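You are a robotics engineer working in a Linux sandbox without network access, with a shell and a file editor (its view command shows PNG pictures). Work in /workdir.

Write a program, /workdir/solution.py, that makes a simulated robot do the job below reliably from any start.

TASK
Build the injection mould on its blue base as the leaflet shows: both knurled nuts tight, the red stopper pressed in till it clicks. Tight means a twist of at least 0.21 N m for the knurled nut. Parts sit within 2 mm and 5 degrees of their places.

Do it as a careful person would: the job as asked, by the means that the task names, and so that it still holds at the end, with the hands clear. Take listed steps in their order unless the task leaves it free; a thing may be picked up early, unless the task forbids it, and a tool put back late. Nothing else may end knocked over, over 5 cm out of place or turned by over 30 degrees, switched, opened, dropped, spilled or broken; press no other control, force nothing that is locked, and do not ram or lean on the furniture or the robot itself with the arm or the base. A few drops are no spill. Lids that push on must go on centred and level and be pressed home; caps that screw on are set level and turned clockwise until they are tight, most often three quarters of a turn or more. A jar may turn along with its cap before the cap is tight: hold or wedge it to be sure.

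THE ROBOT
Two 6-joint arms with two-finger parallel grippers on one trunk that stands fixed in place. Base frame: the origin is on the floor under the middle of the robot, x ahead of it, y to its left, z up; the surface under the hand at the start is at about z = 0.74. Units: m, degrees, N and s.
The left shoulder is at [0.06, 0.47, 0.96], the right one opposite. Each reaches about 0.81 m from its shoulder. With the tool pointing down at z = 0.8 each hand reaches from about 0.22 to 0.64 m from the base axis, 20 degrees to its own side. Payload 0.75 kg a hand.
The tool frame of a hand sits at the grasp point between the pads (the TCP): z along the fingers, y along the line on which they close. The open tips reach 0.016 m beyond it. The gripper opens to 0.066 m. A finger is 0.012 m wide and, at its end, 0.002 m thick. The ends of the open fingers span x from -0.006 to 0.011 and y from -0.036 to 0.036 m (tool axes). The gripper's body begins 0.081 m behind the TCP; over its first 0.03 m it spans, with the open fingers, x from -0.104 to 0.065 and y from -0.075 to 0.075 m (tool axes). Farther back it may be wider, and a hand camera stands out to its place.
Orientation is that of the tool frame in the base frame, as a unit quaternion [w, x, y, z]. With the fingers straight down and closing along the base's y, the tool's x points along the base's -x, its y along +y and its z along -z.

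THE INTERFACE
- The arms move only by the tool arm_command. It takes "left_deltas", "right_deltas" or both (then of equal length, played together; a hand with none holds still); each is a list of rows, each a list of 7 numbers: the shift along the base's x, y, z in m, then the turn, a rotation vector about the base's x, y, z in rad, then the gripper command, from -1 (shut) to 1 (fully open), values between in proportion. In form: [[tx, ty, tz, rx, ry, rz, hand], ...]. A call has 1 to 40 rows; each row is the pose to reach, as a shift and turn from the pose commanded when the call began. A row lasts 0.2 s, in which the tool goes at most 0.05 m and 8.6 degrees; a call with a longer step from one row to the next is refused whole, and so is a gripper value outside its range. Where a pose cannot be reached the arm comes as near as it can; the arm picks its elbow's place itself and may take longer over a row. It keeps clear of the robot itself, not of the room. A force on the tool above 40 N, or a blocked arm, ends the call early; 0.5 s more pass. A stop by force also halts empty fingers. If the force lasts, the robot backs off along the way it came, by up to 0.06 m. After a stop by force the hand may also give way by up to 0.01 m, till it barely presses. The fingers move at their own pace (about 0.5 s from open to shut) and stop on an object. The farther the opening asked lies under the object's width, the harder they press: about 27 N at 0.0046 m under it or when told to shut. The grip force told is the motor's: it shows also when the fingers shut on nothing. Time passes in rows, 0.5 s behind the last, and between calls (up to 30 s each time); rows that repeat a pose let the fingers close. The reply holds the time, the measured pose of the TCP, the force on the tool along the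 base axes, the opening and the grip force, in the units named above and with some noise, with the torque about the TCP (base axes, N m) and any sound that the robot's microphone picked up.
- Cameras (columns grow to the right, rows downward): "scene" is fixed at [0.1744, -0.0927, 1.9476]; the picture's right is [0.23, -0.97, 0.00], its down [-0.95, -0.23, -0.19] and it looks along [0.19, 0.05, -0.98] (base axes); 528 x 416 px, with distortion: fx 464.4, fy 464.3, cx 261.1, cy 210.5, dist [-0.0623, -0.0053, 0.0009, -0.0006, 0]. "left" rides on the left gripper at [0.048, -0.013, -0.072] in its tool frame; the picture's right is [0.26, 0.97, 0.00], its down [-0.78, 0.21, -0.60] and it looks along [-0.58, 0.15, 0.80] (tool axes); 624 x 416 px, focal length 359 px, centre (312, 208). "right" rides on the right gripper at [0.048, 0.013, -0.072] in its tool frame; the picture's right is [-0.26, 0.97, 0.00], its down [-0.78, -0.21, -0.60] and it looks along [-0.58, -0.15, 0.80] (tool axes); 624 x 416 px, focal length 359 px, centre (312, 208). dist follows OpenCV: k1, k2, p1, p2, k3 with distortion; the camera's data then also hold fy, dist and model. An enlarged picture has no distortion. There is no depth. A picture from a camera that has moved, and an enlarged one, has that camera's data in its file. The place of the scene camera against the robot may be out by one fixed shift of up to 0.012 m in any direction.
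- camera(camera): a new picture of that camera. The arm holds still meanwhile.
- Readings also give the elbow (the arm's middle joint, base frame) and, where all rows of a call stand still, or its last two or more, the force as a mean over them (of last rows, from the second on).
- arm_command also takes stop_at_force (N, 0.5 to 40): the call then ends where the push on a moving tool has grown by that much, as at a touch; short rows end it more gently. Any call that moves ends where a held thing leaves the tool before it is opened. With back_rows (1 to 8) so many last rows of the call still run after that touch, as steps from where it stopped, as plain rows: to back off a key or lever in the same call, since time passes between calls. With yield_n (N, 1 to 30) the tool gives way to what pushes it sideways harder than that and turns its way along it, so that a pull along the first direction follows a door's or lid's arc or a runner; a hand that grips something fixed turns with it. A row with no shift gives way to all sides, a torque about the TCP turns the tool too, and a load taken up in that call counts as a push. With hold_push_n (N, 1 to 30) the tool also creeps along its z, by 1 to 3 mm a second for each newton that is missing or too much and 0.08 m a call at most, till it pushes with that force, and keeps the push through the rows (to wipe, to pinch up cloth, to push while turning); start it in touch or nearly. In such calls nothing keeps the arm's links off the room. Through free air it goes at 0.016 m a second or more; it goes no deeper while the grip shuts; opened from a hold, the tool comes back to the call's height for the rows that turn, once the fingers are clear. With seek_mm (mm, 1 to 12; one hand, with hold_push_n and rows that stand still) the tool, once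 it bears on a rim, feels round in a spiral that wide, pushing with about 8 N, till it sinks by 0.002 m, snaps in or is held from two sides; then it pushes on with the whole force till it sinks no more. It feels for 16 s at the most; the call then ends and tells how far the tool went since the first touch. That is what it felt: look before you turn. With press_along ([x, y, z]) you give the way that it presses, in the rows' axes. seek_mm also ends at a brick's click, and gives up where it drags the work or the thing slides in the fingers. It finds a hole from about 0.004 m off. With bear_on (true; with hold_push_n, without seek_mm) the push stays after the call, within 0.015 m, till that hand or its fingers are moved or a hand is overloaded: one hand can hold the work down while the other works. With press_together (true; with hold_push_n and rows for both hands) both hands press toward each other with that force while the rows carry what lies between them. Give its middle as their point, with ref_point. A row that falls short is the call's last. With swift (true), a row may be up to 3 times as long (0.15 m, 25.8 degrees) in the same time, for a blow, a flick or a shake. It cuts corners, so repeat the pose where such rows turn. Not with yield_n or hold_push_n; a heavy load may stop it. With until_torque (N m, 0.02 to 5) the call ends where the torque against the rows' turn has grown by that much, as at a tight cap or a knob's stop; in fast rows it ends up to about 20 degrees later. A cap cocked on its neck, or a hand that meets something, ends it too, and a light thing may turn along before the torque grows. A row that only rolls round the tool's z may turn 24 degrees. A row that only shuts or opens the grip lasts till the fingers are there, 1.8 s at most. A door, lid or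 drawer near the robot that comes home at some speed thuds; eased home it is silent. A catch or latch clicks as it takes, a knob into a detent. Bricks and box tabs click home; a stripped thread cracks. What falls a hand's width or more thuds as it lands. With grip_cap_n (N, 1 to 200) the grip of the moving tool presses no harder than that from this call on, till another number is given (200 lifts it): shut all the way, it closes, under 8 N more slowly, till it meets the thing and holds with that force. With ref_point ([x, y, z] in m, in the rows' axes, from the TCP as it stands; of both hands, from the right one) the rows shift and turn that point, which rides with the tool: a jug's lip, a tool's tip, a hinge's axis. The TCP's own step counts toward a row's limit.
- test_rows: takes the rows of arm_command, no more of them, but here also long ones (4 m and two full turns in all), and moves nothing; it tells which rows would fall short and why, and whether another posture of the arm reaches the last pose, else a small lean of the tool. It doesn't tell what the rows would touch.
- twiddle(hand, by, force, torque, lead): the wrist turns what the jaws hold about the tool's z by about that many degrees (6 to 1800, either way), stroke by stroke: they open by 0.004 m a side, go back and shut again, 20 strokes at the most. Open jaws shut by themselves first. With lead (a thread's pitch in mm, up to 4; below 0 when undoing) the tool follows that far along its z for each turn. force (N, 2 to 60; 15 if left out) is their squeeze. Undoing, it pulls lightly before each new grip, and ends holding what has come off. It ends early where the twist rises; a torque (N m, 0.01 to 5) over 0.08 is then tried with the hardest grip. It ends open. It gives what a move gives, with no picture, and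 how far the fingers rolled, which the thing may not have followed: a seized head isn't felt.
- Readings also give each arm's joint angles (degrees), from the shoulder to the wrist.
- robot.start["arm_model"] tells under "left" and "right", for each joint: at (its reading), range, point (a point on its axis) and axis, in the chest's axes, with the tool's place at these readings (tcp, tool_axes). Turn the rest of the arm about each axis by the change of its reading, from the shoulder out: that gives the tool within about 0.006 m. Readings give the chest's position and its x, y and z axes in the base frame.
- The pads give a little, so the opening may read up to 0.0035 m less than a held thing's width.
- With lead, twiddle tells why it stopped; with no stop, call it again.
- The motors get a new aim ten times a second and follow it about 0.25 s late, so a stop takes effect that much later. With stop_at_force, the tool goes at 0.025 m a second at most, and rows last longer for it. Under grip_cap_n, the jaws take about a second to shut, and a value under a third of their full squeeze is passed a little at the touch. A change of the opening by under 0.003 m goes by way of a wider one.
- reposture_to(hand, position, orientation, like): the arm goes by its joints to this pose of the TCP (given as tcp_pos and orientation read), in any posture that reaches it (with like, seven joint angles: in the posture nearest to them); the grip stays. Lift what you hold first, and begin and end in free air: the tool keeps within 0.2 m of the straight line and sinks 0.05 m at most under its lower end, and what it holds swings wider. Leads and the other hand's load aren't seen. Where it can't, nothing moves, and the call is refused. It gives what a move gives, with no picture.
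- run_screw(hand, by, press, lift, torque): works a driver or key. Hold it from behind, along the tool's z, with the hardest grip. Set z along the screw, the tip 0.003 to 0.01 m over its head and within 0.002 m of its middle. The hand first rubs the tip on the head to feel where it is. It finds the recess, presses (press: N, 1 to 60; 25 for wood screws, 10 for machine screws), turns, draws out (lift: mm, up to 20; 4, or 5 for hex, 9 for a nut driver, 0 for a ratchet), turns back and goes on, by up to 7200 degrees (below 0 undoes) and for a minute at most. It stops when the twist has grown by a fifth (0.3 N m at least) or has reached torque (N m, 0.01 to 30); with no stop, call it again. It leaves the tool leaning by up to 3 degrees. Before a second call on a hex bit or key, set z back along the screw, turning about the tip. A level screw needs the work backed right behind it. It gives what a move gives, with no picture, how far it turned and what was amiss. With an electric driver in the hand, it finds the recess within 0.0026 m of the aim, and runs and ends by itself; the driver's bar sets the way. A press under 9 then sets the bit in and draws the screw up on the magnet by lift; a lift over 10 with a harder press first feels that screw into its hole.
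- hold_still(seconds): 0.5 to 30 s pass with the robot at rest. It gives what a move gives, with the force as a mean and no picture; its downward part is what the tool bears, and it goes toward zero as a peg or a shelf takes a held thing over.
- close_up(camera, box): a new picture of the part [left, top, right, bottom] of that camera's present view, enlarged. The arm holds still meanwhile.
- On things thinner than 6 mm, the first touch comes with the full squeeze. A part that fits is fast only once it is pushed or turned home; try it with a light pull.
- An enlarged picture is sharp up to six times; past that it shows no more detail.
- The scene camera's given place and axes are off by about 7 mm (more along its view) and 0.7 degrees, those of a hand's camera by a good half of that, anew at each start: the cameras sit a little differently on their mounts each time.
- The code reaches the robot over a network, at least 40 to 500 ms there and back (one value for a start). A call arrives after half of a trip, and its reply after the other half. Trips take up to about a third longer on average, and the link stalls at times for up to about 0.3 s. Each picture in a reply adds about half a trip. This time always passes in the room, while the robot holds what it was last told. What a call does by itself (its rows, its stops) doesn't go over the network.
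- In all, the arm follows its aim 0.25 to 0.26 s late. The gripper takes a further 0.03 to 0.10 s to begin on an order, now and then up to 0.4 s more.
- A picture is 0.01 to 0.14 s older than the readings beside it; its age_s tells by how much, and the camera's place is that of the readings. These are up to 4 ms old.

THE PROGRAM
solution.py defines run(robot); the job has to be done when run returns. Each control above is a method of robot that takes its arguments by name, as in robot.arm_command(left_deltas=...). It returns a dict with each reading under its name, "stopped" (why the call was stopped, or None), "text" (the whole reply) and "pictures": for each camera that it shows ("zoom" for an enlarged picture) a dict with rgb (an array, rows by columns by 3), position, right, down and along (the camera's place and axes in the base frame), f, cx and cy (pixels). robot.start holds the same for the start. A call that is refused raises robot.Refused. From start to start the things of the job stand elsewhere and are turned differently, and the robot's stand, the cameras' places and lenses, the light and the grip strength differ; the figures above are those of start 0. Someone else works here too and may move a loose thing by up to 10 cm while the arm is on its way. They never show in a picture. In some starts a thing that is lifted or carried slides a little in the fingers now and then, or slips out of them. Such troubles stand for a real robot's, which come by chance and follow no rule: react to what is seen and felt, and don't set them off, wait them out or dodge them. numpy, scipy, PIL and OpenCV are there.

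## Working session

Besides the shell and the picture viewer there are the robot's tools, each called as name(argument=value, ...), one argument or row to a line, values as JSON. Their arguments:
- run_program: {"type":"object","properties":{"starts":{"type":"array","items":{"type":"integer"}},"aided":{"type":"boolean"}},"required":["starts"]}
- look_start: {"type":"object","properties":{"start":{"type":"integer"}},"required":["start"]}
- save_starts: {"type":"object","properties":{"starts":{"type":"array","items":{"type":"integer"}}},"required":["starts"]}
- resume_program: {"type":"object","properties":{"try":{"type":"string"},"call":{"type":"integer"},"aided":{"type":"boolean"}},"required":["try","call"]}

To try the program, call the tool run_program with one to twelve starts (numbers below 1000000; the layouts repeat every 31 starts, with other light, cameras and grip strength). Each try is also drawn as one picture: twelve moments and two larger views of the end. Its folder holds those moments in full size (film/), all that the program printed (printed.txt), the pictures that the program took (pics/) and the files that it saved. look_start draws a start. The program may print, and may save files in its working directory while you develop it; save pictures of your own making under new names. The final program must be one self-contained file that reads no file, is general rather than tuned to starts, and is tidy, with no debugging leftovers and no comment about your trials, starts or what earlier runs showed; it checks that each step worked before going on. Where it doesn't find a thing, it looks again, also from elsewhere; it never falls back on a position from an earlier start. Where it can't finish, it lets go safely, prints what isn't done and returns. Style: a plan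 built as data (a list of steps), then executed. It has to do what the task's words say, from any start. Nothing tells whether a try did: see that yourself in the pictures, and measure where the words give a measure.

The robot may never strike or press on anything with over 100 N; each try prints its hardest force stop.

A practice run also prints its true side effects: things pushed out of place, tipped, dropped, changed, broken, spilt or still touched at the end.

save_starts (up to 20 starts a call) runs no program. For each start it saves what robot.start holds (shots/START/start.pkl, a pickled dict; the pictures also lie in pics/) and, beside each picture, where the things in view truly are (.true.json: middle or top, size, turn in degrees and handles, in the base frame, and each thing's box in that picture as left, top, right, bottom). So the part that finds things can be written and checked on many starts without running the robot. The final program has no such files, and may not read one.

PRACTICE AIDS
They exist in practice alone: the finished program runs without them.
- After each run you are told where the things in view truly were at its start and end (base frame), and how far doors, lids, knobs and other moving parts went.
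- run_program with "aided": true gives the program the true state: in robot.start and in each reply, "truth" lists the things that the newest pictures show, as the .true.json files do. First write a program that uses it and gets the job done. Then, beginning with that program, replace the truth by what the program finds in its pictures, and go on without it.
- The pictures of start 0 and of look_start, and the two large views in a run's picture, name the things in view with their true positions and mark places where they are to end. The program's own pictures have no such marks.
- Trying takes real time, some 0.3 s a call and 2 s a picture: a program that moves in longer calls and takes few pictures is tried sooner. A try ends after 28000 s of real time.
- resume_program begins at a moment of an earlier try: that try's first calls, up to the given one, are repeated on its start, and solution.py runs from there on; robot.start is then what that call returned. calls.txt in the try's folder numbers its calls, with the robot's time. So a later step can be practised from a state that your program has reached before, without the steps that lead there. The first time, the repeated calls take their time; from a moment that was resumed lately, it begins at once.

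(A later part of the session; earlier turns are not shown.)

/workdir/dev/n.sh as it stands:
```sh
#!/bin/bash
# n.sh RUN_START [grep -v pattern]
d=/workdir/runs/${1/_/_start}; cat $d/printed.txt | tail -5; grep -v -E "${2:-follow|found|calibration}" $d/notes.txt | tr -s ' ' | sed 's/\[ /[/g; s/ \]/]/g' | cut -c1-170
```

run_program(
  starts=[93,94,97,102,103,105,106,108,109,113,114,115],
  aided=true,
)

```text
start 93: the program ran to its end; ended at 1184 s after 655 calls; force stops 0; side effects: none; picture: runs/031_start93/film.png
truly, at the start (base frame, m): mould base middle [0.519, -0.026, 0.803], turned -92.0 degrees; ejector plate middle [0.383, 0.091, 0.751], turned 140.0 degrees; retainer plate middle [0.38, 0.319, 0.752], turned -90.0 degrees; core plate middle [0.59, 0.198, 0.756], turned -90.0 degrees; cavity plate middle [0.359, -0.31, 0.758], turned 9.0 degrees; top plate middle [0.591, -0.488, 0.746], turned -178.0 degrees; spacer block middle [0.484, 0.119, 0.769], turned -163.0 degrees; ejector pin middle [0.455, 0.343, 0.779], turned -90.0 degrees; return spring middle [0.531, 0.155, 0.759], turned -46.0 degrees; core insert middle [0.486, 0.451, 0.749], turned -25.0 degrees; guide bush middle [0.487, -0.466, 0.749], turned 179.0 degrees; spacer block middle [0.377, 0.461, 0.761], turned 106.0 degrees; ejector pin middle [0.455, 0.283, 0.779], turned -90.0 degrees; return spring middle [0.46, 0.405, 0.751], turned -112.0 degrees; core insert middle [0.681, 0.418, 0.749], turned -166.0 degrees; guide bush middle [0.664, -0.191, 0.755], turned 69.0 degrees
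truly, at the end (base frame, m): mould base middle [0.34, 0.003, 0.803], turned -89.0 degrees; ejector plate middle [0.339, 0.003, 0.763], turned 91.0 degrees; retainer plate middle [0.339, 0.003, 0.772], turned -89.0 degrees; core plate middle [0.34, 0.002, 0.809], turned -89.0 degrees; cavity plate middle [0.34, 0.002, 0.827], turned 91.0 degrees; top plate middle [0.34, 0.002, 0.843], turned -89.0 degrees; spacer block middle [0.341, -0.056, 0.779], turned -89.0 degrees; spacer block middle [0.339, 0.06, 0.779], turned 91.0 degrees; sprue bush middle [0.339, 0.002, 0.847], turned 24.0 degrees; locating ring middle [0.339, 0.001, 0.854], turned -48.0 degrees; knurled nut middle [0.341, -0.055, 0.856], turned 2.0 degrees; knurled nut middle [0.339, 0.061, 0.856], turned 153.0 degrees; dust stopper middle [0.339, 0.002, 0.866], turned 58.0 degrees; cavity parts board middle [0.485, -0.3, 0.75], turned -90.0 degrees; ejector parts board middle [0.48, 0.248, 0.75], turned -90.0 degrees
Trouble: the fingers missed the core insert
Trouble: the cavity plate does not sit right
Trouble: the cavity plate does not sit right
The mould is built.

start 94: the program ran to its end; ended at 1242 s after 620 calls; force stops 0; side effects: none; picture: runs/031_start94/film.png
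truly, at the start (base frame, m): mould base middle [0.518, -0.015, 0.803], turned -84.0 degrees; ejector plate middle [0.336, 0.093, 0.751], turned -84.0 degrees; retainer plate middle [0.445, 0.457, 0.744], turned 44.0 degrees; core plate middle [0.595, 0.2, 0.756], turned -90.0 degrees; cavity plate middle [0.39, -0.25, 0.758], turned -90.0 degrees; top plate middle [0.566, -0.325, 0.754], turned 80.0 degrees; spacer block middle [0.4, 0.08, 0.766], turned 169.0 degrees; ejector pin middle [0.46, 0.345, 0.779], turned -90.0 degrees; return spring middle [0.659, 0.311, 0.751], turned -143.0 degrees; core insert middle [0.544, 0.3, 0.757], turned 39.0 degrees; guide bush middle [0.648, -0.252, 0.763], turned -25.0 degrees; spacer block middle [0.345, -0.026, 0.761], turned -103.0 degrees; return spring middle [0.575, 0.106, 0.759], turned -56.0 degrees; core insert middle [0.71, 0.313, 0.749], turned 22.0 degrees; guide bush middle [0.679, -0.436, 0.755], turned 78.0 degrees; sprue bush middle [0.308, -0.267, 0.756], turned -132.0 degrees
truly, at the end (base frame, m): mould base middle [0.344, 0.005, 0.803], turned -90.0 degrees; ejector plate middle [0.344, 0.005, 0.763], turned -90.0 degrees; retainer plate middle [0.344, 0.006, 0.772], turned -90.0 degrees; core plate middle [0.344, 0.006, 0.809], turned -90.0 degrees; cavity plate middle [0.343, 0.006, 0.827], turned -90.0 degrees; top plate middle [0.344, 0.006, 0.843], turned 90.0 degrees; spacer block middle [0.344, 0.063, 0.779], turned 90.0 degrees; sprue bush middle [0.344, 0.006, 0.847], turned -108.0 degrees; locating ring middle [0.344, 0.006, 0.854], turned -47.0 degrees; knurled nut middle [0.343, 0.063, 0.856], turned 140.0 degrees; knurled nut middle [0.344, -0.053, 0.856], turned -129.0 degrees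; dust stopper middle [0.344, 0.006, 0.866], turned 8.0 degrees; cavity parts board middle [0.485, -0.3, 0.75], turned -90.0 degrees; ejector parts board middle [0.485, 0.25, 0.75], turned -90.0 degrees
Trouble: the knurled nut has turned in the fingers
The mould is built.

start 97: the program ran to its end; ended at 1349 s after 716 calls; force stops 0; side effects: none; picture: runs/031_start97/film.png
truly, at the start (base frame, m): mould base middle [0.539, -0.133, 0.803], turned -106.0 degrees; ejector plate middle [0.435, 0.085, 0.753], turned -90.0 degrees; retainer plate middle [0.435, 0.22, 0.752], turned -90.0 degrees; core plate middle [0.645, 0.1, 0.756], turned -90.0 degrees; cavity plate middle [0.373, -0.305, 0.758], turned 74.0 degrees; top plate middle [0.645, -0.35, 0.754], turned -90.0 degrees; spacer block middle [0.516, 0.04, 0.769], turned 180.0 degrees; ejector pin middle [0.51, 0.245, 0.779], turned -90.0 degrees; return spring middle [0.726, 0.347, 0.751], turned -105.0 degrees; core insert middle [0.459, 0.306, 0.752], turned 97.0 degrees; guide bush middle [0.385, -0.568, 0.749], turned 0.0 degrees; spacer block middle [0.395, -0.036, 0.753], turned 82.0 degrees; ejector pin middle [0.51, 0.185, 0.779], turned -90.0 degrees; return spring middle [0.589, 0.009, 0.759], turned 104.0 degrees; core insert middle [0.65, 0.226, 0.757], turned -68.0 degrees; guide bush middle [0.341, -0.476, 0.755], turned 64.0 degrees
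truly, at the end (base frame, m): mould base middle [0.398, -0.122, 0.803], turned -102.0 degrees; ejector plate middle [0.398, -0.122, 0.763], turned -102.0 degrees; retainer plate middle [0.398, -0.123, 0.772], turned 78.0 degrees; core plate middle [0.398, -0.123, 0.809], turned -101.0 degrees; cavity plate middle [0.399, -0.123, 0.827], turned 79.0 degrees; top plate middle [0.399, -0.122, 0.843], turned -102.0 degrees; spacer block middle [0.41, -0.065, 0.779], turned 79.0 degrees; core insert middle [0.401, -0.106, 0.818], turned 125.0 degrees; spacer block middle [0.387, -0.179, 0.779], turned 78.0 degrees; sprue bush middle [0.398, -0.123, 0.847], turned 74.0 degrees; locating ring middle [0.398, -0.123, 0.854], turned 102.0 degrees; knurled nut middle [0.41, -0.065, 0.856], turned -76.0 degrees; knurled nut middle [0.387, -0.179, 0.856], turned 150.0 degrees; dust stopper middle [0.398, -0.123, 0.866], turned 126.0 degrees; cavity parts board middle [0.535, -0.4, 0.75], turned -90.0 degrees
Trouble: the spacer block does not go in
Trouble: the arm was stopped: stopped in row 15 (right hand): the held thing left the tool; the commanded pose is now the measured one
Trouble: the retainer plate has moved
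The mould is built.

start 102: the program ran to its end; ended at 5115 s after 2696 calls; force stops 0; side effects: none; picture: runs/031_start102/film.png
truly, at the start (base frame, m): mould base middle [0.547, -0.04, 0.803], turned -86.0 degrees; ejector plate middle [0.435, 0.185, 0.753], turned -90.0 degrees; retainer plate middle [0.435, 0.32, 0.752], turned -90.0 degrees; core plate middle [0.645, 0.2, 0.756], turned -90.0 degrees; cavity plate middle [0.44, -0.25, 0.758], turned -90.0 degrees; top plate middle [0.437, -0.478, 0.746], turned -177.0 degrees; spacer block middle [0.443, 0.048, 0.761], turned 129.0 degrees; ejector pin middle [0.51, 0.345, 0.779], turned -90.0 degrees; return spring middle [0.741, 0.371, 0.751], turned 109.0 degrees; core insert middle [0.445, 0.424, 0.749], turned -79.0 degrees; guide bush middle [0.371, -0.045, 0.755], turned -39.0 degrees; spacer block middle [0.575, 0.073, 0.762], turned -84.0 degrees; ejector pin middle [0.51, 0.285, 0.779], turned -90.0 degrees; return spring middle [0.584, 0.275, 0.759], turned 158.0 degrees; core insert middle [0.531, 0.406, 0.749], turned -163.0 degrees; guide bush middle [0.34, -0.332, 0.749], turned -88.0 degrees
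truly, at the end (base frame, m): mould base middle [0.393, 0.001, 0.803], turned -89.0 degrees; ejector plate middle [0.393, 0.0, 0.763], turned -89.0 degrees; retainer plate middle [0.393, 0.001, 0.772], turned 91.0 degrees; core plate middle [0.393, 0.001, 0.809], turned -89.0 degrees; cavity plate middle [0.393, 0.0, 0.827], turned -90.0 degrees; top plate middle [0.393, 0.0, 0.843], turned 90.0 degrees; spacer block middle [0.392, 0.059, 0.779], turned 91.0 degrees; ejector pin middle [0.393, 0.018, 0.795], turned -178.0 degrees; core insert middle [0.394, -0.016, 0.818], turned -97.0 degrees; guide bush middle [0.393, 0.059, 0.832], turned 20.0 degrees; spacer block middle [0.394, -0.057, 0.779], turned -89.0 degrees; ejector pin middle [0.393, -0.016, 0.795], turned -120.0 degrees; core insert middle [0.393, 0.017, 0.818], turned 108.0 degrees; guide bush middle [0.394, -0.057, 0.832], turned -15.0 degrees; sprue bush middle [0.677, -0.166, 0.764], turned 167.0 degrees; locating ring middle [0.391, -0.399, 0.753], turned 103.0 degrees
Trouble: the arm was stopped: stopped in row 22 (right hand): the held thing left the tool; the commanded pose is now the measured one
Trouble: the ejector pin has turned in the fingers
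Trouble: the cavity plate does not sit right
Trouble: the cavity plate does not sit right
Trouble: the guide bush is not where it was
Trouble: the arm was stopped: stopped in row 18 (right hand): the held thing left the tool; the commanded pose is now the measured one
Trouble: the nut does not get tight
Trouble: the nut does not get tight
Trouble: the nut does not get tight
Trouble: the nut does not get tight
Trouble: the nut does not get tight
Trouble: the nut does not get tight
Trouble: the nut does not get tight
Trouble: the nut does not get tight
Trouble: the nut does not get tight
Trouble: the nut does not get tight
Trouble: the nut does not get tight
Trouble: the nut does not get tight
Trouble: the nut does not get tight
Trouble: the nut does not get tight
Trouble: the nut does not get tight
Trouble: the nut does not get tight
Trouble: the nut does not get tight
Not done: screw the first knurled nut tight
Not done: screw the second knurled nut tight
Not done: put the sprue bush into the top plate
Not done: put the locating ring round the sprue bush
Not done: press the stopper in till it clicks

start 103: the program ran to its end; ended at 1314 s after 631 calls; force stops 0; side effects: none; picture: runs/031_start103/film.png
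truly, at the start (base frame, m): mould base middle [0.561, 0.035, 0.803], turned -94.0 degrees; ejector plate middle [0.435, 0.235, 0.753], turned -90.0 degrees; retainer plate middle [0.44, 0.475, 0.749], turned -153.0 degrees; core plate middle [0.645, 0.25, 0.756], turned -90.0 degrees; cavity plate middle [0.44, -0.2, 0.758], turned -90.0 degrees; top plate middle [0.687, -0.26, 0.754], turned 85.0 degrees; spacer block middle [0.736, 0.373, 0.761], turned 169.0 degrees; ejector pin middle [0.51, 0.395, 0.779], turned -90.0 degrees; return spring middle [0.518, 0.465, 0.751], turned 92.0 degrees; core insert middle [0.477, 0.159, 0.757], turned 108.0 degrees; guide bush middle [0.484, -0.431, 0.755], turned -142.0 degrees; spacer block middle [0.396, 0.065, 0.761], turned 81.0 degrees; ejector pin middle [0.51, 0.335, 0.779], turned -90.0 degrees; return spring middle [0.582, 0.259, 0.759], turned -51.0 degrees; core insert middle [0.637, 0.352, 0.757], turned -166.0 degrees; guide bush middle [0.346, -0.335, 0.749], turned 87.0 degrees
truly, at the end (base frame, m): mould base middle [0.392, 0.043, 0.803], turned -88.0 degrees; core plate middle [0.392, 0.044, 0.809], turned -88.0 degrees; cavity plate middle [0.392, 0.044, 0.827], turned -88.0 degrees; top plate middle [0.392, 0.044, 0.843], turned -88.0 degrees; spacer block middle [0.393, -0.015, 0.779], turned -88.0 degrees; sprue bush middle [0.392, 0.044, 0.847], turned 87.0 degrees; locating ring middle [0.392, 0.045, 0.854], turned 175.0 degrees; knurled nut middle [0.394, -0.015, 0.856], turned 48.0 degrees; knurled nut middle [0.39, 0.101, 0.856], turned 36.0 degrees; dust stopper middle [0.392, 0.044, 0.866], turned -57.0 degrees; ejector parts board middle [0.535, 0.3, 0.75], turned -90.0 degrees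; cavity parts board middle [0.535, -0.25, 0.75], turned -90.0 degrees
Trouble: the fingers missed the return spring
Trouble: the sprue bush is not where it was
The mould is built.

start 105: the program ran to its end; ended at 1365 s after 623 calls; force stops 0; side effects: none; picture: runs/031_start105/film.png
truly, at the start (base frame, m): mould base middle [0.5, -0.007, 0.803], turned -93.0 degrees; ejector plate middle [0.315, 0.113, 0.752], turned 111.0 degrees; retainer plate middle [0.385, 0.32, 0.752], turned -90.0 degrees; core plate middle [0.595, 0.2, 0.756], turned -90.0 degrees; cavity plate middle [0.369, -0.281, 0.758], turned 0.0 degrees; top plate middle [0.595, -0.25, 0.754], turned -90.0 degrees; spacer block middle [0.361, 0.009, 0.761], turned 123.0 degrees; ejector pin middle [0.46, 0.345, 0.779], turned -90.0 degrees; return spring middle [0.43, 0.112, 0.759], turned 74.0 degrees; core insert middle [0.374, 0.405, 0.753], turned -81.0 degrees; guide bush middle [0.346, -0.348, 0.763], turned -22.0 degrees; spacer block middle [0.488, 0.145, 0.769], turned -90.0 degrees; ejector pin middle [0.46, 0.285, 0.779], turned -90.0 degrees; return spring middle [0.506, 0.433, 0.751], turned -32.0 degrees; core insert middle [0.458, 0.468, 0.749], turned 170.0 degrees; sprue bush middle [0.711, -0.324, 0.756], turned 63.0 degrees
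truly, at the end (base frame, m): mould base middle [0.353, 0.004, 0.803], turned -94.0 degrees; ejector plate middle [0.353, 0.004, 0.763], turned 86.0 degrees; retainer plate middle [0.352, 0.004, 0.772], turned 86.0 degrees; core plate middle [0.353, 0.004, 0.809], turned -94.0 degrees; cavity plate middle [0.353, 0.003, 0.827], turned 86.0 degrees; top plate middle [0.352, 0.004, 0.843], turned -94.0 degrees; spacer block middle [0.349, -0.054, 0.779], turned 86.0 degrees; spacer block middle [0.356, 0.061, 0.779], turned -94.0 degrees; sprue bush middle [0.353, 0.004, 0.847], turned 97.0 degrees; locating ring middle [0.352, 0.004, 0.854], turned 110.0 degrees; knurled nut middle [0.349, -0.054, 0.856], turned 179.0 degrees; knurled nut middle [0.357, 0.061, 0.856], turned 148.0 degrees; dust stopper middle [0.353, 0.004, 0.866], turned 15.0 degrees; cavity parts board middle [0.485, -0.3, 0.75], turned -90.0 degrees; ejector parts board middle [0.485, 0.25, 0.75], turned -90.0 degrees
The mould is built.

start 106: the program ran to its end; ended at 1236 s after 660 calls; force stops 0; side effects: none; picture: runs/031_start106/film.png
truly, at the start (base frame, m): mould base middle [0.519, -0.031, 0.803], turned -86.0 degrees; ejector plate middle [0.385, 0.185, 0.753], turned -90.0 degrees; retainer plate middle [0.385, 0.32, 0.752], turned -90.0 degrees; core plate middle [0.595, 0.2, 0.756], turned -90.0 degrees; cavity plate middle [0.39, -0.25, 0.758], turned -90.0 degrees; top plate middle [0.683, -0.315, 0.752], turned 151.0 degrees; spacer block middle [0.311, 0.044, 0.761], turned 89.0 degrees; ejector pin middle [0.46, 0.345, 0.779], turned -90.0 degrees; return spring middle [0.347, 0.389, 0.759], turned 77.0 degrees; core insert middle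 [0.641, 0.317, 0.757], turned -71.0 degrees; guide bush middle [0.531, -0.484, 0.755], turned -156.0 degrees; spacer block middle [0.488, 0.145, 0.769], turned -90.0 degrees; ejector pin middle [0.46, 0.285, 0.779], turned -90.0 degrees; return spring middle [0.343, 0.09, 0.746], turned -180.0 degrees; core insert middle [0.497, 0.085, 0.75], turned 177.0 degrees; guide bush middle [0.422, 0.031, 0.755], turned -52.0 degrees
truly, at the end (base frame, m): mould base middle [0.342, 0.004, 0.803], turned -89.0 degrees; ejector plate middle [0.342, 0.004, 0.763], turned -89.0 degrees; retainer plate middle [0.342, 0.004, 0.772], turned -89.0 degrees; core plate middle [0.342, 0.004, 0.809], turned -89.0 degrees; cavity plate middle [0.342, 0.004, 0.827], turned -89.0 degrees; top plate middle [0.342, 0.003, 0.843], turned -89.0 degrees; spacer block middle [0.341, 0.062, 0.779], turned 91.0 degrees; spacer block middle [0.344, -0.054, 0.779], turned -89.0 degrees; sprue bush middle [0.342, 0.003, 0.847], turned -18.0 degrees; locating ring middle [0.343, 0.004, 0.854], turned 97.0 degrees; knurled nut middle [0.341, 0.062, 0.856], turned -58.0 degrees; knurled nut middle [0.343, -0.054, 0.856], turned -106.0 degrees; dust stopper middle [0.342, 0.003, 0.866], turned 119.0 degrees; cavity parts board middle [0.485, -0.3, 0.75], turned -90.0 degrees; ejector parts board middle [0.485, 0.25, 0.75], turned -90.0 degrees
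Trouble: the spacer block is not where it was
Trouble: the core insert is not where it was
The mould is built.

start 108: the program ran to its end; ended at 1297 s after 662 calls; force stops 0; side effects: none; picture: runs/031_start108/film.png
truly, at the start (base frame, m): mould base middle [0.435, 0.015, 0.803], turned -101.0 degrees; ejector plate middle [0.302, 0.153, 0.753], turned -100.0 degrees; retainer plate middle [0.42, 0.503, 0.744], turned 9.0 degrees; core plate middle [0.545, 0.25, 0.756], turned -90.0 degrees; cavity plate middle [0.622, -0.272, 0.755], turned -92.0 degrees; top plate middle [0.545, -0.2, 0.754], turned -90.0 degrees; spacer block middle [0.438, 0.26, 0.769], turned -90.0 degrees; ejector pin middle [0.41, 0.395, 0.779], turned -90.0 degrees; return spring middle [0.678, 0.357, 0.751], turned 72.0 degrees; core insert middle [0.28, 0.474, 0.749], turned -175.0 degrees; guide bush middle [0.474, -0.267, 0.763], turned 117.0 degrees; spacer block middle [0.294, 0.033, 0.761], turned -88.0 degrees; ejector pin middle [0.41, 0.335, 0.779], turned -90.0 degrees; return spring middle [0.381, 0.136, 0.746], turned -180.0 degrees; core insert middle [0.625, 0.415, 0.749], turned -11.0 degrees; guide bush middle [0.445, -0.337, 0.763], turned 162.0 degrees
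truly, at the end (base frame, m): mould base middle [0.302, 0.052, 0.803], turned -92.0 degrees; ejector plate middle [0.302, 0.052, 0.763], turned 88.0 degrees; retainer plate middle [0.302, 0.052, 0.772], turned -92.0 degrees; core plate middle [0.302, 0.052, 0.809], turned -92.0 degrees; cavity plate middle [0.302, 0.052, 0.827], turned -93.0 degrees; top plate middle [0.302, 0.052, 0.843], turned -93.0 degrees; spacer block middle [0.304, 0.11, 0.779], turned -92.0 degrees; spacer block middle [0.3, -0.006, 0.779], turned -93.0 degrees; sprue bush middle [0.302, 0.052, 0.847], turned 129.0 degrees; locating ring middle [0.302, 0.053, 0.854], turned -22.0 degrees; knurled nut middle [0.304, 0.109, 0.856], turned 14.0 degrees; knurled nut middle [0.3, -0.006, 0.856], turned 90.0 degrees; dust stopper middle [0.302, 0.052, 0.866], turned -162.0 degrees; ejector parts board middle [0.435, 0.3, 0.75], turned -90.0 degrees; cavity parts board middle [0.435, -0.25, 0.75], turned -90.0 degrees
Trouble: the arm was stopped: stopped in row 8 (left hand): the held thing left the tool; the commanded pose is now the measured one
Trouble: the ejector plate is not where it was
Trouble: the cavity plate does not sit right
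Trouble: the cavity plate does not sit right
The mould is built.

start 109: the program ran to its end; ended at 1297 s after 625 calls; force stops 0; side effects: none; picture: runs/031_start109/film.png
truly, at the start (base frame, m): mould base middle [0.551, 0.035, 0.803], turned -89.0 degrees; ejector plate middle [0.435, 0.235, 0.753], turned -90.0 degrees; retainer plate middle [0.435, 0.37, 0.752], turned -90.0 degrees; core plate middle [0.618, 0.297, 0.756], turned 80.0 degrees; cavity plate middle [0.44, -0.2, 0.758], turned -90.0 degrees; top plate middle [0.725, -0.279, 0.752], turned 118.0 degrees; spacer block middle [0.368, 0.014, 0.761], turned -154.0 degrees; ejector pin middle [0.51, 0.395, 0.779], turned -90.0 degrees; return spring middle [0.736, 0.348, 0.751], turned 164.0 degrees; core insert middle [0.753, 0.476, 0.749], turned 22.0 degrees; guide bush middle [0.387, -0.39, 0.763], turned 128.0 degrees; spacer block middle [0.438, 0.111, 0.753], turned 68.0 degrees; ejector pin middle [0.51, 0.335, 0.779], turned -90.0 degrees; return spring middle [0.412, 0.463, 0.751], turned 158.0 degrees; core insert middle [0.755, 0.414, 0.749], turned -20.0 degrees; guide bush middle [0.709, -0.134, 0.755], turned 21.0 degrees
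truly, at the end (base frame, m): mould base middle [0.388, 0.042, 0.803], turned -88.0 degrees; retainer plate middle [0.389, 0.042, 0.772], turned -88.0 degrees; core plate middle [0.389, 0.042, 0.809], turned 92.0 degrees; cavity plate middle [0.388, 0.042, 0.827], turned -88.0 degrees; top plate middle [0.388, 0.043, 0.843], turned -89.0 degrees; spacer block middle [0.39, -0.016, 0.779], turned 92.0 degrees; spacer block middle [0.387, 0.1, 0.779], turned -88.0 degrees; sprue bush middle [0.388, 0.043, 0.847], turned -139.0 degrees; locating ring middle [0.389, 0.043, 0.854], turned 150.0 degrees; knurled nut middle [0.39, -0.016, 0.856], turned 51.0 degrees; knurled nut middle [0.386, 0.1, 0.856], turned -33.0 degrees; dust stopper middle [0.388, 0.043, 0.866], turned 171.0 degrees; ejector parts board middle [0.535, 0.3, 0.75], turned -90.0 degrees
Trouble: the knurled nut is not where it was
The mould is built.

start 113: the program ran to its end; ended at 1343 s after 659 calls; force stops 0; side effects: none; picture: runs/031_start113/film.png
truly, at the start (base frame, m): mould base middle [0.568, -0.082, 0.803], turned -87.0 degrees; ejector plate middle [0.443, 0.049, 0.752], turned -127.0 degrees; retainer plate middle [0.435, 0.27, 0.752], turned -90.0 degrees; core plate middle [0.645, 0.15, 0.756], turned -90.0 degrees; cavity plate middle [0.454, -0.406, 0.758], turned 21.0 degrees; top plate middle [0.645, -0.3, 0.754], turned -90.0 degrees; spacer block middle [0.538, 0.16, 0.769], turned -90.0 degrees; ejector pin middle [0.51, 0.295, 0.779], turned -90.0 degrees; return spring middle [0.445, -0.026, 0.751], turned 68.0 degrees; core insert middle [0.741, 0.297, 0.749], turned 143.0 degrees; guide bush middle [0.375, -0.307, 0.763], turned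 -56.0 degrees; spacer block middle [0.579, 0.089, 0.769], turned 3.0 degrees; ejector pin middle [0.51, 0.235, 0.779], turned -90.0 degrees; return spring middle [0.544, 0.072, 0.759], turned -72.0 degrees; core insert middle [0.41, 0.373, 0.749], turned 6.0 degrees; guide bush middle [0.71, -0.38, 0.755], turned 76.0 degrees
truly, at the end (base frame, m): mould base middle [0.389, -0.103, 0.803], turned -91.0 degrees; ejector plate middle [0.388, -0.103, 0.763], turned 89.0 degrees; retainer plate middle [0.389, -0.103, 0.772], turned -91.0 degrees; core plate middle [0.389, -0.103, 0.809], turned -90.0 degrees; cavity plate middle [0.389, -0.103, 0.827], turned 90.0 degrees; top plate middle [0.389, -0.104, 0.843], turned -91.0 degrees; spacer block middle [0.39, -0.045, 0.779], turned -91.0 degrees; spacer block middle [0.389, -0.161, 0.779], turned -90.0 degrees; sprue bush middle [0.389, -0.103, 0.847], turned -78.0 degrees; locating ring middle [0.389, -0.103, 0.854], turned -129.0 degrees; knurled nut middle [0.388, -0.161, 0.856], turned -55.0 degrees; knurled nut middle [0.389, -0.045, 0.856], turned 173.0 degrees; dust stopper middle [0.389, -0.103, 0.866], turned -83.0 degrees; cavity parts board middle [0.535, -0.35, 0.75], turned -90.0 degrees
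Trouble: the knurled nut is not where it was
The mould is built.

start 114: the program ran to its end; ended at 1417 s after 629 calls; force stops 0; side effects: none; picture: runs/031_start114/film.png
truly, at the start (base frame, m): mould base middle [0.461, 0.006, 0.803], turned -87.0 degrees; ejector plate middle [0.303, 0.18, 0.753], turned 16.0 degrees; retainer plate middle [0.335, 0.37, 0.752], turned -90.0 degrees; core plate middle [0.545, 0.25, 0.756], turned -90.0 degrees; cavity plate middle [0.34, -0.2, 0.758], turned -90.0 degrees; top plate middle [0.545, -0.2, 0.754], turned -90.0 degrees; spacer block middle [0.467, 0.168, 0.769], turned -39.0 degrees; ejector pin middle [0.41, 0.395, 0.779], turned -90.0 degrees; return spring middle [0.673, 0.373, 0.751], turned -92.0 degrees; core insert middle [0.649, 0.466, 0.749], turned -129.0 degrees; guide bush middle [0.559, -0.328, 0.763], turned 7.0 degrees; spacer block middle [0.366, 0.475, 0.761], turned -101.0 degrees; ejector pin middle [0.41, 0.335, 0.779], turned -90.0 degrees; return spring middle [0.33, 0.111, 0.751], turned -164.0 degrees; core insert middle [0.623, 0.374, 0.75], turned 98.0 degrees; guide bush middle [0.619, -0.273, 0.755], turned -83.0 degrees
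truly, at the end (base frame, m): mould base middle [0.288, 0.033, 0.803], turned -88.0 degrees; core plate middle [0.288, 0.033, 0.809], turned -88.0 degrees; cavity plate middle [0.288, 0.033, 0.827], turned -88.0 degrees; top plate middle [0.289, 0.034, 0.843], turned -88.0 degrees; spacer block middle [0.286, 0.091, 0.779], turned 92.0 degrees; sprue bush middle [0.288, 0.034, 0.847], turned 53.0 degrees; locating ring middle [0.288, 0.033, 0.854], turned -48.0 degrees; knurled nut middle [0.286, 0.091, 0.856], turned -65.0 degrees; knurled nut middle [0.291, -0.025, 0.856], turned 86.0 degrees; dust stopper middle [0.288, 0.034, 0.866], turned 96.0 degrees; ejector parts board middle [0.435, 0.3, 0.75], turned -90.0 degrees; cavity parts board middle [0.435, -0.25, 0.75], turned -90.0 degrees
Trouble: the cavity plate does not sit right
The mould is built.

start 115: the program ran to its end; ended at 1134 s after 595 calls; force stops 0; side effects: none; picture: runs/031_start115/film.png
truly, at the start (base frame, m): mould base middle [0.487, -0.028, 0.803], turned -94.0 degrees; ejector plate middle [0.385, 0.185, 0.753], turned -90.0 degrees; retainer plate middle [0.385, 0.32, 0.752], turned -90.0 degrees; core plate middle [0.595, 0.2, 0.756], turned -90.0 degrees; cavity plate middle [0.368, -0.311, 0.758], turned 154.0 degrees; top plate middle [0.595, -0.25, 0.754], turned -90.0 degrees; spacer block middle [0.536, 0.158, 0.769], turned -5.0 degrees; ejector pin middle [0.46, 0.345, 0.779], turned -90.0 degrees; return spring middle [0.688, 0.371, 0.751], turned 109.0 degrees; core insert middle [0.397, 0.421, 0.749], turned 6.0 degrees; guide bush middle [0.363, -0.483, 0.755], turned 76.0 degrees; spacer block middle [0.459, 0.116, 0.769],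 turned -53.0 degrees; ejector pin middle [0.46, 0.285, 0.779], turned -90.0 degrees; return spring middle [0.496, 0.426, 0.751], turned -84.0 degrees; core insert middle [0.598, 0.314, 0.757], turned -13.0 degrees; guide bush middle [0.321, -0.225, 0.763], turned 170.0 degrees
truly, at the end (base frame, m): mould base middle [0.342, 0.004, 0.803], turned -88.0 degrees; ejector plate middle [0.341, 0.004, 0.763], turned 92.0 degrees; retainer plate middle [0.341, 0.005, 0.772], turned -89.0 degrees; core plate middle [0.342, 0.004, 0.809], turned -88.0 degrees; cavity plate middle [0.341, 0.004, 0.827], turned -88.0 degrees; top plate middle [0.342, 0.004, 0.843], turned -88.0 degrees; spacer block middle [0.343, -0.054, 0.779], turned -88.0 degrees; spacer block middle [0.34, 0.062, 0.779], turned -88.0 degrees; sprue bush middle [0.342, 0.003, 0.847], turned -7.0 degrees; locating ring middle [0.342, 0.004, 0.854], turned 171.0 degrees; knurled nut middle [0.343, -0.054, 0.856], turned -2.0 degrees; knurled nut middle [0.34, 0.062, 0.856], turned -4.0 degrees; dust stopper middle [0.342, 0.003, 0.866], turned -63.0 degrees; cavity parts board middle [0.485, -0.3, 0.75], turned -90.0 degrees; ejector parts board middle [0.485, 0.25, 0.75], turned -90.0 degrees
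Trouble: the arm was stopped: stopped in row 14 (left hand): the held thing left the tool; the commanded pose is now the measured one
Trouble: the arm was stopped: stopped in row 13 (left hand): the held thing left the tool; the commanded pose is now the measured one
The mould is built.
```

```bash
cd /workdir; for d in runs/031_*; do echo $d $(tail -1 $d/notes.txt) $(stat -c %y $d/notes.txt | cut -c12-19); done; cat /tmp/mockall.txt | cut -c1-400 | tail -30
```

```text
runs/031_start102 5114.9 c2696 p204 real 14366 s cpu 107 s 15:37:23
runs/031_start103 1313.7 c631 p137 real 2485 s cpu 60 s 12:18:20
runs/031_start105 1364.7 c623 p124 real 2545 s cpu 58 s 12:20:21
runs/031_start106 1235.8 c660 p136 real 2324 s cpu 72 s 12:16:37
runs/031_start108 1296.7 c662 p138 real 2397 s cpu 68 s 12:17:52
runs/031_start109 1296.5 c625 p125 real 2537 s cpu 58 s 12:21:17
runs/031_start113 1342.9 c659 p134 real 2460 s cpu 65 s 12:19:59
runs/031_start114 1417.2 c629 p129 real 2591 s cpu 61 s 12:22:11
runs/031_start115 1134.4 c595 p119 real 2193 s cpu 55 s 12:15:30
runs/031_start93 1183.8 c655 p131 real 2270 s cpu 58 s 12:14:47
runs/031_start94 1242.1 c620 p123 real 2439 s cpu 57 s 12:17:36
runs/031_start97 1348.5 c716 p154 real 2656 s cpu 70 s 12:21:11

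 0 Trouble: the mould is not where it was Trouble: the mould is not where it was Trouble: the mould is not where it was Trouble: the return spring is not where it was Trouble: the arm was stopped: held thing left the tool Trouble: the arm was stopped: held thing left the tool Trouble: the mould is not where it was Trouble: the top plate is not where it was Trouble: the arm was stopped: held thing 
 1 Trouble: the arm was stopped: held thing left the tool Trouble: the mould is not where it was Trouble: the mould is not where it was Trouble: the mould is not where it was OK     (5, 'draw the base within eas', 'finger', 'recover', 'recover') 21.0     (14, 'put the second return sp', 'finger', 'recover', 'recover') 9.4     (20, 'put the first guide bush', 'EDGE', 'fetch', 'put_in') 15.5     (20
 2 Trouble: the mould is not where it was Trouble: the return spring is not where it was Trouble: the return spring is not where it was Trouble: the mould is not where it was Trouble: the return spring cannot be grasped where it lies Trouble: the return spring cannot be grasped where it lies Trouble: the return spring cannot be grasped where it lies Trouble: the return spring cannot be grasped whe
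 3 Trouble: the guide bush is not where it was Trouble: the mould is not where it was Trouble: the core plate is not where it was Trouble: the top plate is not where it was Trouble: the mould is not where it was Trouble: the dust stopper is not where it was OK     (5, 'draw the base within eas', 'finger', 'recover', 'recover') 21.0 
 4 Trouble: the mould is not where it was Trouble: the retainer plate is not where it was Trouble: the mould is not where it was Trouble: the mould is not where it was Trouble: the return spring cannot be grasped where it lies Trouble: the return spring cannot be grasped where it lies Trouble: the return spring cannot be grasped where it lies Trouble: the return spring cannot be grasped where it l
 5 Trouble: the mould is not where it was Trouble: the arm was stopped: held thing left the tool Trouble: the mould is not where it was Trouble: the mould is not where it was Trouble: the core plate is not where it was Trouble: the mould is not where it was Trouble: the mould is not where it was Trouble: the mould is not where it was Trouble: the arm was stopped: held thing left the tool OK     (3
 6 Trouble: the arm was stopped: held thing left the tool Trouble: the mould is not where it was Trouble: the guide bush is not where it was Trouble: the mould is not where it was Trouble: the top plate is not where it was Trouble: the mould is not where it was OK     (24, 'screw the first knurled ', 'EDGE', 'fetch', 'screw_on') 31.7     (24, 'screw the first knurled ', 'EDGE', 'screw_on', 'attemp
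 7 Trouble: the ejector pin is not where it was Trouble: the mould is not where it was Trouble: the sprue bush is not where it was Trouble: the sprue bush was not found Trouble: the sprue bush was not found OK     (23, 'screw the first knurled ', 'EDGE', 'fetch', 'screw_on') 15.1     (23, 'screw the first knurled ', 'EDGE', 'screw_on', 'attempt') 15.1     (23, 'screw the first knurled ', 'EDGE', '
 8 Trouble: the mould is not where it was Trouble: the mould is not where it was Trouble: the mould is not where it was OK     (8, 'stand the second ejector', 'finger', 'recover', 'recover') 14.5     (11, 'put the first return spr', 'EDGE', 'fetch', 'put_in') 3.0     (11, 'put the first return spr', 'EDGE', 'lower', 'put_in') 3.0     (11, 'put the first return spr', 'EDGE', 'sink', 'lower') 3.0   
 9 Trouble: the arm was stopped: held thing left the tool Trouble: the arm was stopped: held thing left the tool Trouble: the spacer block is not where it was Trouble: the spacer block is not where it was Trouble: the mould is not where it was Trouble: the arm was stopped: held thing left the tool Trouble: the top plate is not where it was Trouble: the mould is not where it was Trouble: the knurle
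 10 Trouble: the arm was stopped: held thing left the tool Trouble: the mould is not where it was Trouble: the knurled nut is not where it was Trouble: the mould is not where it was OK     (15, 'put the second core inse', 'finger', 'recover', 'recover') 4.6     (22, 'screw the first knurled ', 'EDGE', 'fetch', 'screw_on') 15.0     (22, 'screw the first knurled ', 'EDGE', 'screw_on', 'attempt') 15.
 11 Trouble: the spacer block is not where it was Trouble: the arm was stopped: held thing left the tool Trouble: the fingers missed the spacer block Trouble: the ejector plate is not where it was Trouble: the core insert is not where it was Trouble: the mould is not where it was Trouble: the mould is not where it was OK     (28, 'screw the first knurled ', 'EDGE', 'fetch', 'screw_on') 15.1     (2
 12 Trouble: the mould is not where it was Trouble: the mould is not where it was Trouble: the arm was stopped: held thing left the tool Trouble: the mould is not where it was Trouble: the arm was stopped: held thing left the tool Trouble: the arm was stopped: held thing left the tool Trouble: the knurled nut cannot be grasped where it lies Trouble: the knurled nut cannot be grasped where it lies 
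 13 Trouble: the mould is not where it was Trouble: the arm was stopped: held thing left the tool Trouble: the mould is not where it was Trouble: the arm was stopped: held thing left the tool OK     (13, 'put the first return spr', 'finger', 'recover', 'recover') 33.0     (14, 'put the first return spr', 'EDGE', 'fetch', 'put_in') 3.0     (14, 'put the first return spr', 'EDGE', 'lower', 'put_in')
 14 Trouble: the mould is not where it was Trouble: the return spring cannot be grasped where it lies Trouble: the return spring cannot be grasped where it lies Trouble: the return spring cannot be grasped where it lies Trouble: the return spring cannot be grasped where it lies Trouble: the return spring cannot be grasped where it lies Trouble: the return spring cannot be grasped where it lies Tro
 15 Trouble: the ejector plate is not where it was Trouble: the mould is not where it was Trouble: the spacer block is not where it was Trouble: the arm was stopped: held thing left the tool Trouble: the arm was stopped: held thing left the tool OK     (6, 'put the first spacer blo', 'finger', 'recover', 'recover') 37.8     (6, 'put the first spacer blo', 'finger', 'look_for', 'recover') 10.9 
 16 Trouble: the mould is not where it was Trouble: the ejector plate is not where it was Trouble: the ejector plate is not where it was Trouble: the mould is not where it was Trouble: the mould is not where it was Trouble: the top plate is not where it was Trouble: the mould is not where it was Trouble: the knurled nut cannot be grasped where it lies Trouble: the knurled nut cannot be grasped whe
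 17 Trouble: the return spring is not where it was Trouble: the arm was stopped: held thing left the tool Trouble: the arm was stopped: held thing left the tool OK 
 18 Trouble: the arm was stopped: held thing left the tool Trouble: the fingers missed the spacer block Trouble: the mould is not where it was Trouble: the arm was stopped: held thing left the tool Trouble: the mould is not where it was Trouble: the return spring cannot be grasped where it lies Trouble: the return spring cannot be grasped where it lies Trouble: the return spring cannot be grasped 
 19 Trouble: the arm was stopped: held thing left the tool Trouble: the arm was stopped: held thing left the tool Trouble: the fingers missed the ejector pin Trouble: the return spring is not where it was Trouble: the return spring is not where it was Trouble: the mould is not where it was Trouble: the mould is not where it was Trouble: the nut does not get tight Trouble: the dust stopper is not w
 20 Trouble: the spacer block is not where it was Trouble: the mould is not where it was Trouble: the return spring is not where it was Trouble: the core plate is not where it was Trouble: the core plate was not found Trouble: the mould is not where it was OK     (10, 'stand the first ejector ', 'finger', 'recover', 'recover') 17.0     (11, 'stand the first ejector ', 'EDGE', 'gauge', 'stand_in_re
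 21 Trouble: the arm was stopped: held thing left the tool Trouble: the ejector pin is not where it was Trouble: the mould is not where it was Trouble: the knurled nut is not where it was OK     (20, 'put the first guide bush', 'EDGE', 'fetch', 'put_in') 15.0     (20, 'put the first guide bush', 'EDGE', 'lower', 'put_in') 15.0     (20, 'put the first guide bush', 'EDGE', 'sink', 'lower') 15.0     
 22 Trouble: the core insert is not where it was Trouble: the mould is not where it was Trouble: the mould is not where it was Trouble: the mould is not where it was Trouble: the core insert is not where it was Trouble: the mould is not where it was Trouble: the arm was stopped: held thing left the tool OK 
built 17
```

```bash
cd /workdir && dev/n.sh 031_102 "follow|calibration|settled" | awk '/STEP put the top plate/{p=1} p' | head -90
```

```text
1067.6 c586 p133 STEP put the top plate on the bushes 1
1067.6 c586 p133 drag 40 0.50
1075.4 c588 p134 confirm top plate 0.81 [-0.76 -1. -0.31 0.39 -0.2 -0.14]
1086.9 c594 p134 dragged [-92.73 -24.85 0.] [-0.31 0.15 0.82]
1095.9 c599 p136 found top plate [344.56 -493. 746.19] tilt 0 0.82
1095.9 c599 p136 STEP put the top plate on the bushes 2
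1095.9 c599 p136 route top plate [0, 1] 4.43 right lean 4 4 slack 299 38 roll 4 141 tip [-0.35 0. -3.48] checked 2 2
1100.5 c601 p137 confirm top plate 0.83 [-0.5 -0.86 -1.38 0.32 0.03 -0.05]
1105.9 c604 p137 gripped top plate 56.00 of 56.00 23.70
1105.9 c604 p137 vantage 5.68 0.89 [86.6 -50. 0. 0.]
1112.3 c606 p138 grip top plate 0.74 [0.05 -0.4 -0.24 -0.35 -0.19 -0.07]
1112.3 c607 p139 mould 0.73 73.39 [-0.49 -0.23 -1.57 0.02 -0.07 -0.39]
1119.2 c610 p139 sunk 119 [-0.26 -0.39 115.66] OK
1122.0 c611 p139 sunk 101 [-1.04 -0.28 98.42] OK
1123.5 c612 p139 sunk 93.80 [0.79 0.29 95.88] OK
1128.7 c616 p140 mould 0.63 47.76 [0.35 0.39 -0.01 -0.01 -0.12 0.02]
1128.7 c616 p140 seated top plate 0.67 [-0.12 0.01 -1.66 1.5 -0.14 -0.54]
1128.7 c616 p140 TRUE top plate [1. -1.] [97. 109.] 0 179.00
1128.7 c616 p140 STEP screw the first knurled nut tight 1
1128.7 c616 p140 route knurled nut [0, 1] 4.00 right lean 0 0 slack 28 64 roll -1 5 tip [-2.5 0. -3.5] checked 2 2
1133.7 c618 p141 confirm knurled nut 0.55 [-0.63 -1.63 1.45 0.08 0.1 0.07]
1139.4 c622 p141 gripped knurled nut 26.90 of 27.80 23.00
1139.4 c622 p141 vantage 0.27 0.27 [0. 0. 0. 0.]
1143.6 c623 p141 TROUBLE Trouble('the arm was stopped: stopped in row 18 (right hand): the held thing left the tool; the commanded pose is now the measured one')
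1162.2 c633 p144 found knurled nut [563.78 -119.99 753.46] tilt 89 0.52
1166.9 c635 p145 confirm knurled nut 0.57 [-0.71 -2.14 0.35 -0. -0. 1.77]
1166.9 c635 p145 STEP screw the first knurled nut tight 2
1166.9 c635 p145 route knurled nut [0, 50, 2, 1] 13.28 right lean 14 0 slack 47 196 roll 101 57 tip [-4. 0. 3.] checked 5 58
1172.2 c637 p146 confirm knurled nut 0.42 [-0.04 0.35 -0.53 0.07 0.03 0.15]
1178.3 c641 p146 gripped knurled nut 26.20 of 27.80 22.80
1182.1 c643 p147 grip knurled nut 0.56 [-0.35 -0.16 0.25 -0.05 -1.61 1.72]
1190.1 c649 p148 confirm knurled nut 0.53 [-0.74 -1.22 0.21 -0.67 -1.18 0.99]
1190.1 c649 p148 STEP screw the first knurled nut tight 3
1190.1 c649 p148 route knurled nut [0, 2, 1] 8.39 right lean 51 39 slack 251 278 roll 147 -40 tip [-4.49 0. -0.96] checked 3 58
1194.7 c651 p149 confirm knurled nut 0.49 [-1.08 -0.79 -1.69 0.36 0.64 -0.59]
1200.8 c655 p149 gripped knurled nut 26.90 of 27.80 22.90
1209.4 c658 p150 grip knurled nut 0.67 [0.23 -0.14 -0.37 0.32 0.24 0.26]
1217.2 c664 p151 confirm knurled nut 0.68 [0.95 0.49 -0.5 -0.07 0.07 -8.04]
1217.2 c664 p151 STEP screw the first knurled nut tight 4
1217.2 c664 p151 route knurled nut [0, 1] 3.61 right lean 0 0 slack 194 64 roll -2 5 tip [-2.5 0. -3.5] checked 2 2
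1223.2 c666 p152 confirm knurled nut 0.56 [1.59 0.26 -0.98 0.47 0.54 -2.5]
1229.1 c670 p152 gripped knurled nut 26.20 of 27.80 22.80
1229.1 c670 p152 vantage 0.28 0.28 [0. 0. 0. 0.]
1234.1 c672 p153 grip knurled nut 0.58 [0.53 -0.15 -1.41 0.85 -0.13 -0.01]
1234.1 c673 p154 mould 0.54 299.35 [0.88 0.29 -1.95 -0.43 0.49 0.08]
1238.8 c675 p154 sunk 119 [0.34 -0.13 125.68] BLOCKED
1240.4 c677 p155 grip knurled nut 0.60 [0.22 -0.03 -0.16 -0.51 3.37 0.03]
1240.4 c678 p156 mould 0.57 303.41 [-0.23 0.05 -0.36 -0.03 0.03 0.04]
1243.5 c679 p156 sunk 119 [-0.2 0.12 126.69] BLOCKED
1248.1 c681 p156 sunk 119 [0.22 -0.18 125.48] BLOCKED
1252.5 c683 p156 sunk 119 [-0.65 -1.11 117.28] OK
1257.2 c686 p156 roll -160 at -159.2 [-0.01, 0.04, -0.05] [3.9, 5.2, -1.7] w 38.1 [397.45 -57.08 873.31] None 
1263.5 c689 p156 roll 160 at 159.3 [-0.06, 0.06, 0.07] [-0.2, 0.1, 3.1] w 26.9 [396.33 -58.62 865.93] None 
1267.8 c691 p156 roll -160 at -159.2 [-0.02, 0.01, -0.06] [1.6, 1.6, 1.4] w 38.1 [397.64 -58.41 864.6] None 
1273.6 c694 p156 roll 160 at 159.2 [0.04, 0.03, 0.06] [0.7, 1.4, 0.2] w 26.9 [395.8 -59.85 868.4] None 
1277.9 c696 p156 roll -160 at -159.3 [-0.02, -0.04, -0.03] [0.2, 0.4, -1.7] w 38.1 [396.19 -60.61 869.69] None 
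1285.2 c700 p156 roll 160 at 159.0 [0.0, 0.02, 0.07] [-0.2, 1.0, 1.2] w 25.9 [395.45 -58.61 865.25] None 
1289.5 c702 p156 roll -160 at -159.3 [0.06, -0.02, -0.03] [-3.5, -3.3, 0.4] w 37.8 [394.82 -60.99 863.58] None 
1295.2 c705 p156 roll 160 at 159.1 [-0.05, 0.02, 0.07] [4.3, 5.5, -0.7] w 25.9 [395.59 -58.34 865.8] None 
1299.9 c707 p156 roll -160 at -159.5 [0.03, -0.06, -0.01] [1.6, 1.3, -0.3] w 38.1 [395.22 -58.62 866.89] None 
1305.4 c710 p156 roll 160 at 159.4 [-0.01, -0.01, 0.06] [-1.7, -2.2, 2.2] w 25.9 [396.15 -59.2 865.84] None 
1309.8 c712 p156 roll -160 at -159.6 [0.03, -0.03, -0.07] [-3.0, -2.3, 1.4] w 38.1 [395.97 -59.78 863.59] None 
1315.3 c715 p156 roll 160 at 159.2 [-0.1, 0.03, 0.05] [2.3, 1.8, -0.3] w 25.9 [396.19 -58.34 867.44] None 
1319.8 c717 p156 roll -160 at -159.7 [-0.04, 0.01, -0.06] [1.1, 0.9, -0.5] w 38.1 [396.38 -58.69 867.69] None 
1326.9 c720 p156 roll 160 at 159.4 [0.02, 0.03, 0.06] [0.8, 0.0, 3.0] w 25.9 [395.4 -58.24 866.01] None 
1331.2 c722 p156 roll -160 at -159.2 [0.0, 0.02, -0.04] [0.8, 1.7, 1.0] w 38.1 [394.28 -58.9 863.41] None 
1336.7 c725 p156 roll 160 at 159.2 [0.05, -0.06, 0.07] [-0.2, 2.0, 1.1] w 25.9 [395.95 -58.99 866.57] None 
1341.4 c727 p156 roll -160 at -159.4 [0.01, -0.04, -0.04] [3.1, 4.6, -2.0] w 38.1 [397.69 -59.68 868.02] None 
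1346.9 c730 p156 roll 160 at 158.9 [-0.01, -0.06, 0.07] [-0.8, -0.5, 3.4] w 25.9 [395.42 -58.09 866.38] None 
1351.4 c732 p156 roll -160 at -159.6 [0.02, -0.03, -0.05] [-1.9, -1.1, 0.6] w 38.1 [395.24 -59.28 863.85] None 
1357.1 c735 p156 roll 160 at 159.4 [-0.05, -0.01, 0.03] [-0.1, -0.7, -1.5] w 25.9 [395.46 -58.48 866.91] None 
1361.5 c737 p156 roll -160 at -159.2 [0.06, 0.01, -0.08] [0.1, -0.8, 0.7] w 38.1 [396.3 -58.09 868.27] None 
1368.1 c741 p156 roll 160 at 159.3 [0.04, -0.03, 0.02] [0.9, 1.2, 1.1] w 25.9 [395.17 -58.28 869.39] None 
1372.8 c743 p156 roll -160 at -159.1 [-0.01, 0.02, -0.09] [2.4, 2.6, 0.0] w 38.1 [395.54 -58.7 868.62] None 
1379.8 c747 p156 roll 160 at 159.1 [-0.05, -0.04, 0.08] [0.3, 0.9, 3.8] w 25.9 [395.31 -58.02 866.37] None 
1384.2 c749 p156 roll -160 at -159.7 [-0.02, 0.01, -0.01] [0.5, 1.3, 0.9] w 38.1 [395.77 -59.17 863.99] None 
1389.7 c752 p156 roll 160 at 159.2 [-0.02, -0.01, 0.01] [3.3, 2.6, -0.4] w 26.2 [395.16 -57.65 868.56] None 
1394.0 c754 p156 roll -160 at -159.3 [-0.04, 0.0, -0.03] [4.0, 5.5, -1.6] w 38.1 [395.93 -57.89 868.84] None 
1399.5 c757 p156 roll 160 at 159.0 [-0.03, 0.0, 0.09] [3.0, 4.0, 3.1] w 26.2 [395.77 -57.41 865.97] None 
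1404.0 c759 p156 roll -160 at -159.8 [-0.01, 0.0, -0.05] [-3.7, -4.6, 0.0] w 38.1 [395.73 -61. 864.48] None 
1414.0 c764 p156 roll 160 at 159.3 [0.1, -0.1, 0.06] [-1.0, -0.7, 3.4] w 25.9 [395.27 -58.07 865.71] None 
1418.8 c766 p156 roll -160 at -159.8 [-0.01, -0.05, -0.03] [-1.5, -1.9, 0.3] w 38.1 [394.63 -59.7 863.5] None 
1425.5 c770 p156 roll 160 at 159.1 [0.0, -0.05, 0.08] [-0.9, -0.1, 0.6] w 26.2 [395.63 -58.85 864.83] None 
1430.1 c772 p156 roll -160 at -159.3 [0.06, 0.02, -0.04] [-0.2, 0.1, -0.4] w 38.1 [395.9 -59.34 865.22] None 
1436.2 c775 p156 roll 160 at 159.4 [0.03, -0.04, 0.02] [2.2, 2.0, -0.3] w 26.2 [396.17 -57.78 865.43] None 
1440.5 c777 p156 roll -160 at -159.4 [0.02, -0.04, -0.04] [-1.1, -0.8, 0.5] w 38.1 [395.06 -59.44 865.14] None 
1446.0 c780 p156 roll 160 at 159.2 [-0.04, -0.03, 0.04] [1.5, 1.4, -0.3] w 26.9 [395.87 -59.24 866.86] None 
1450.9 c782 p156 roll -160 at -159.9 [0.07, -0.02, -0.01] [0.9, 1.9, -0.9] w 37.8 [396.22 -58.58 867.77] None 
1456.5 c785 p156 roll 160 at 159.2 [0.0, -0.07, 0.06] [-2.6, -4.0, 0.7] w 26.9 [395.83 -58.77 864.7] None 
1461.0 c787 p156 roll -160 at -159.7 [0.03, 0.0, -0.04] [0.9, 0.9, 1.1] w 38.1 [397.19 -57.12 865.63] None 
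```

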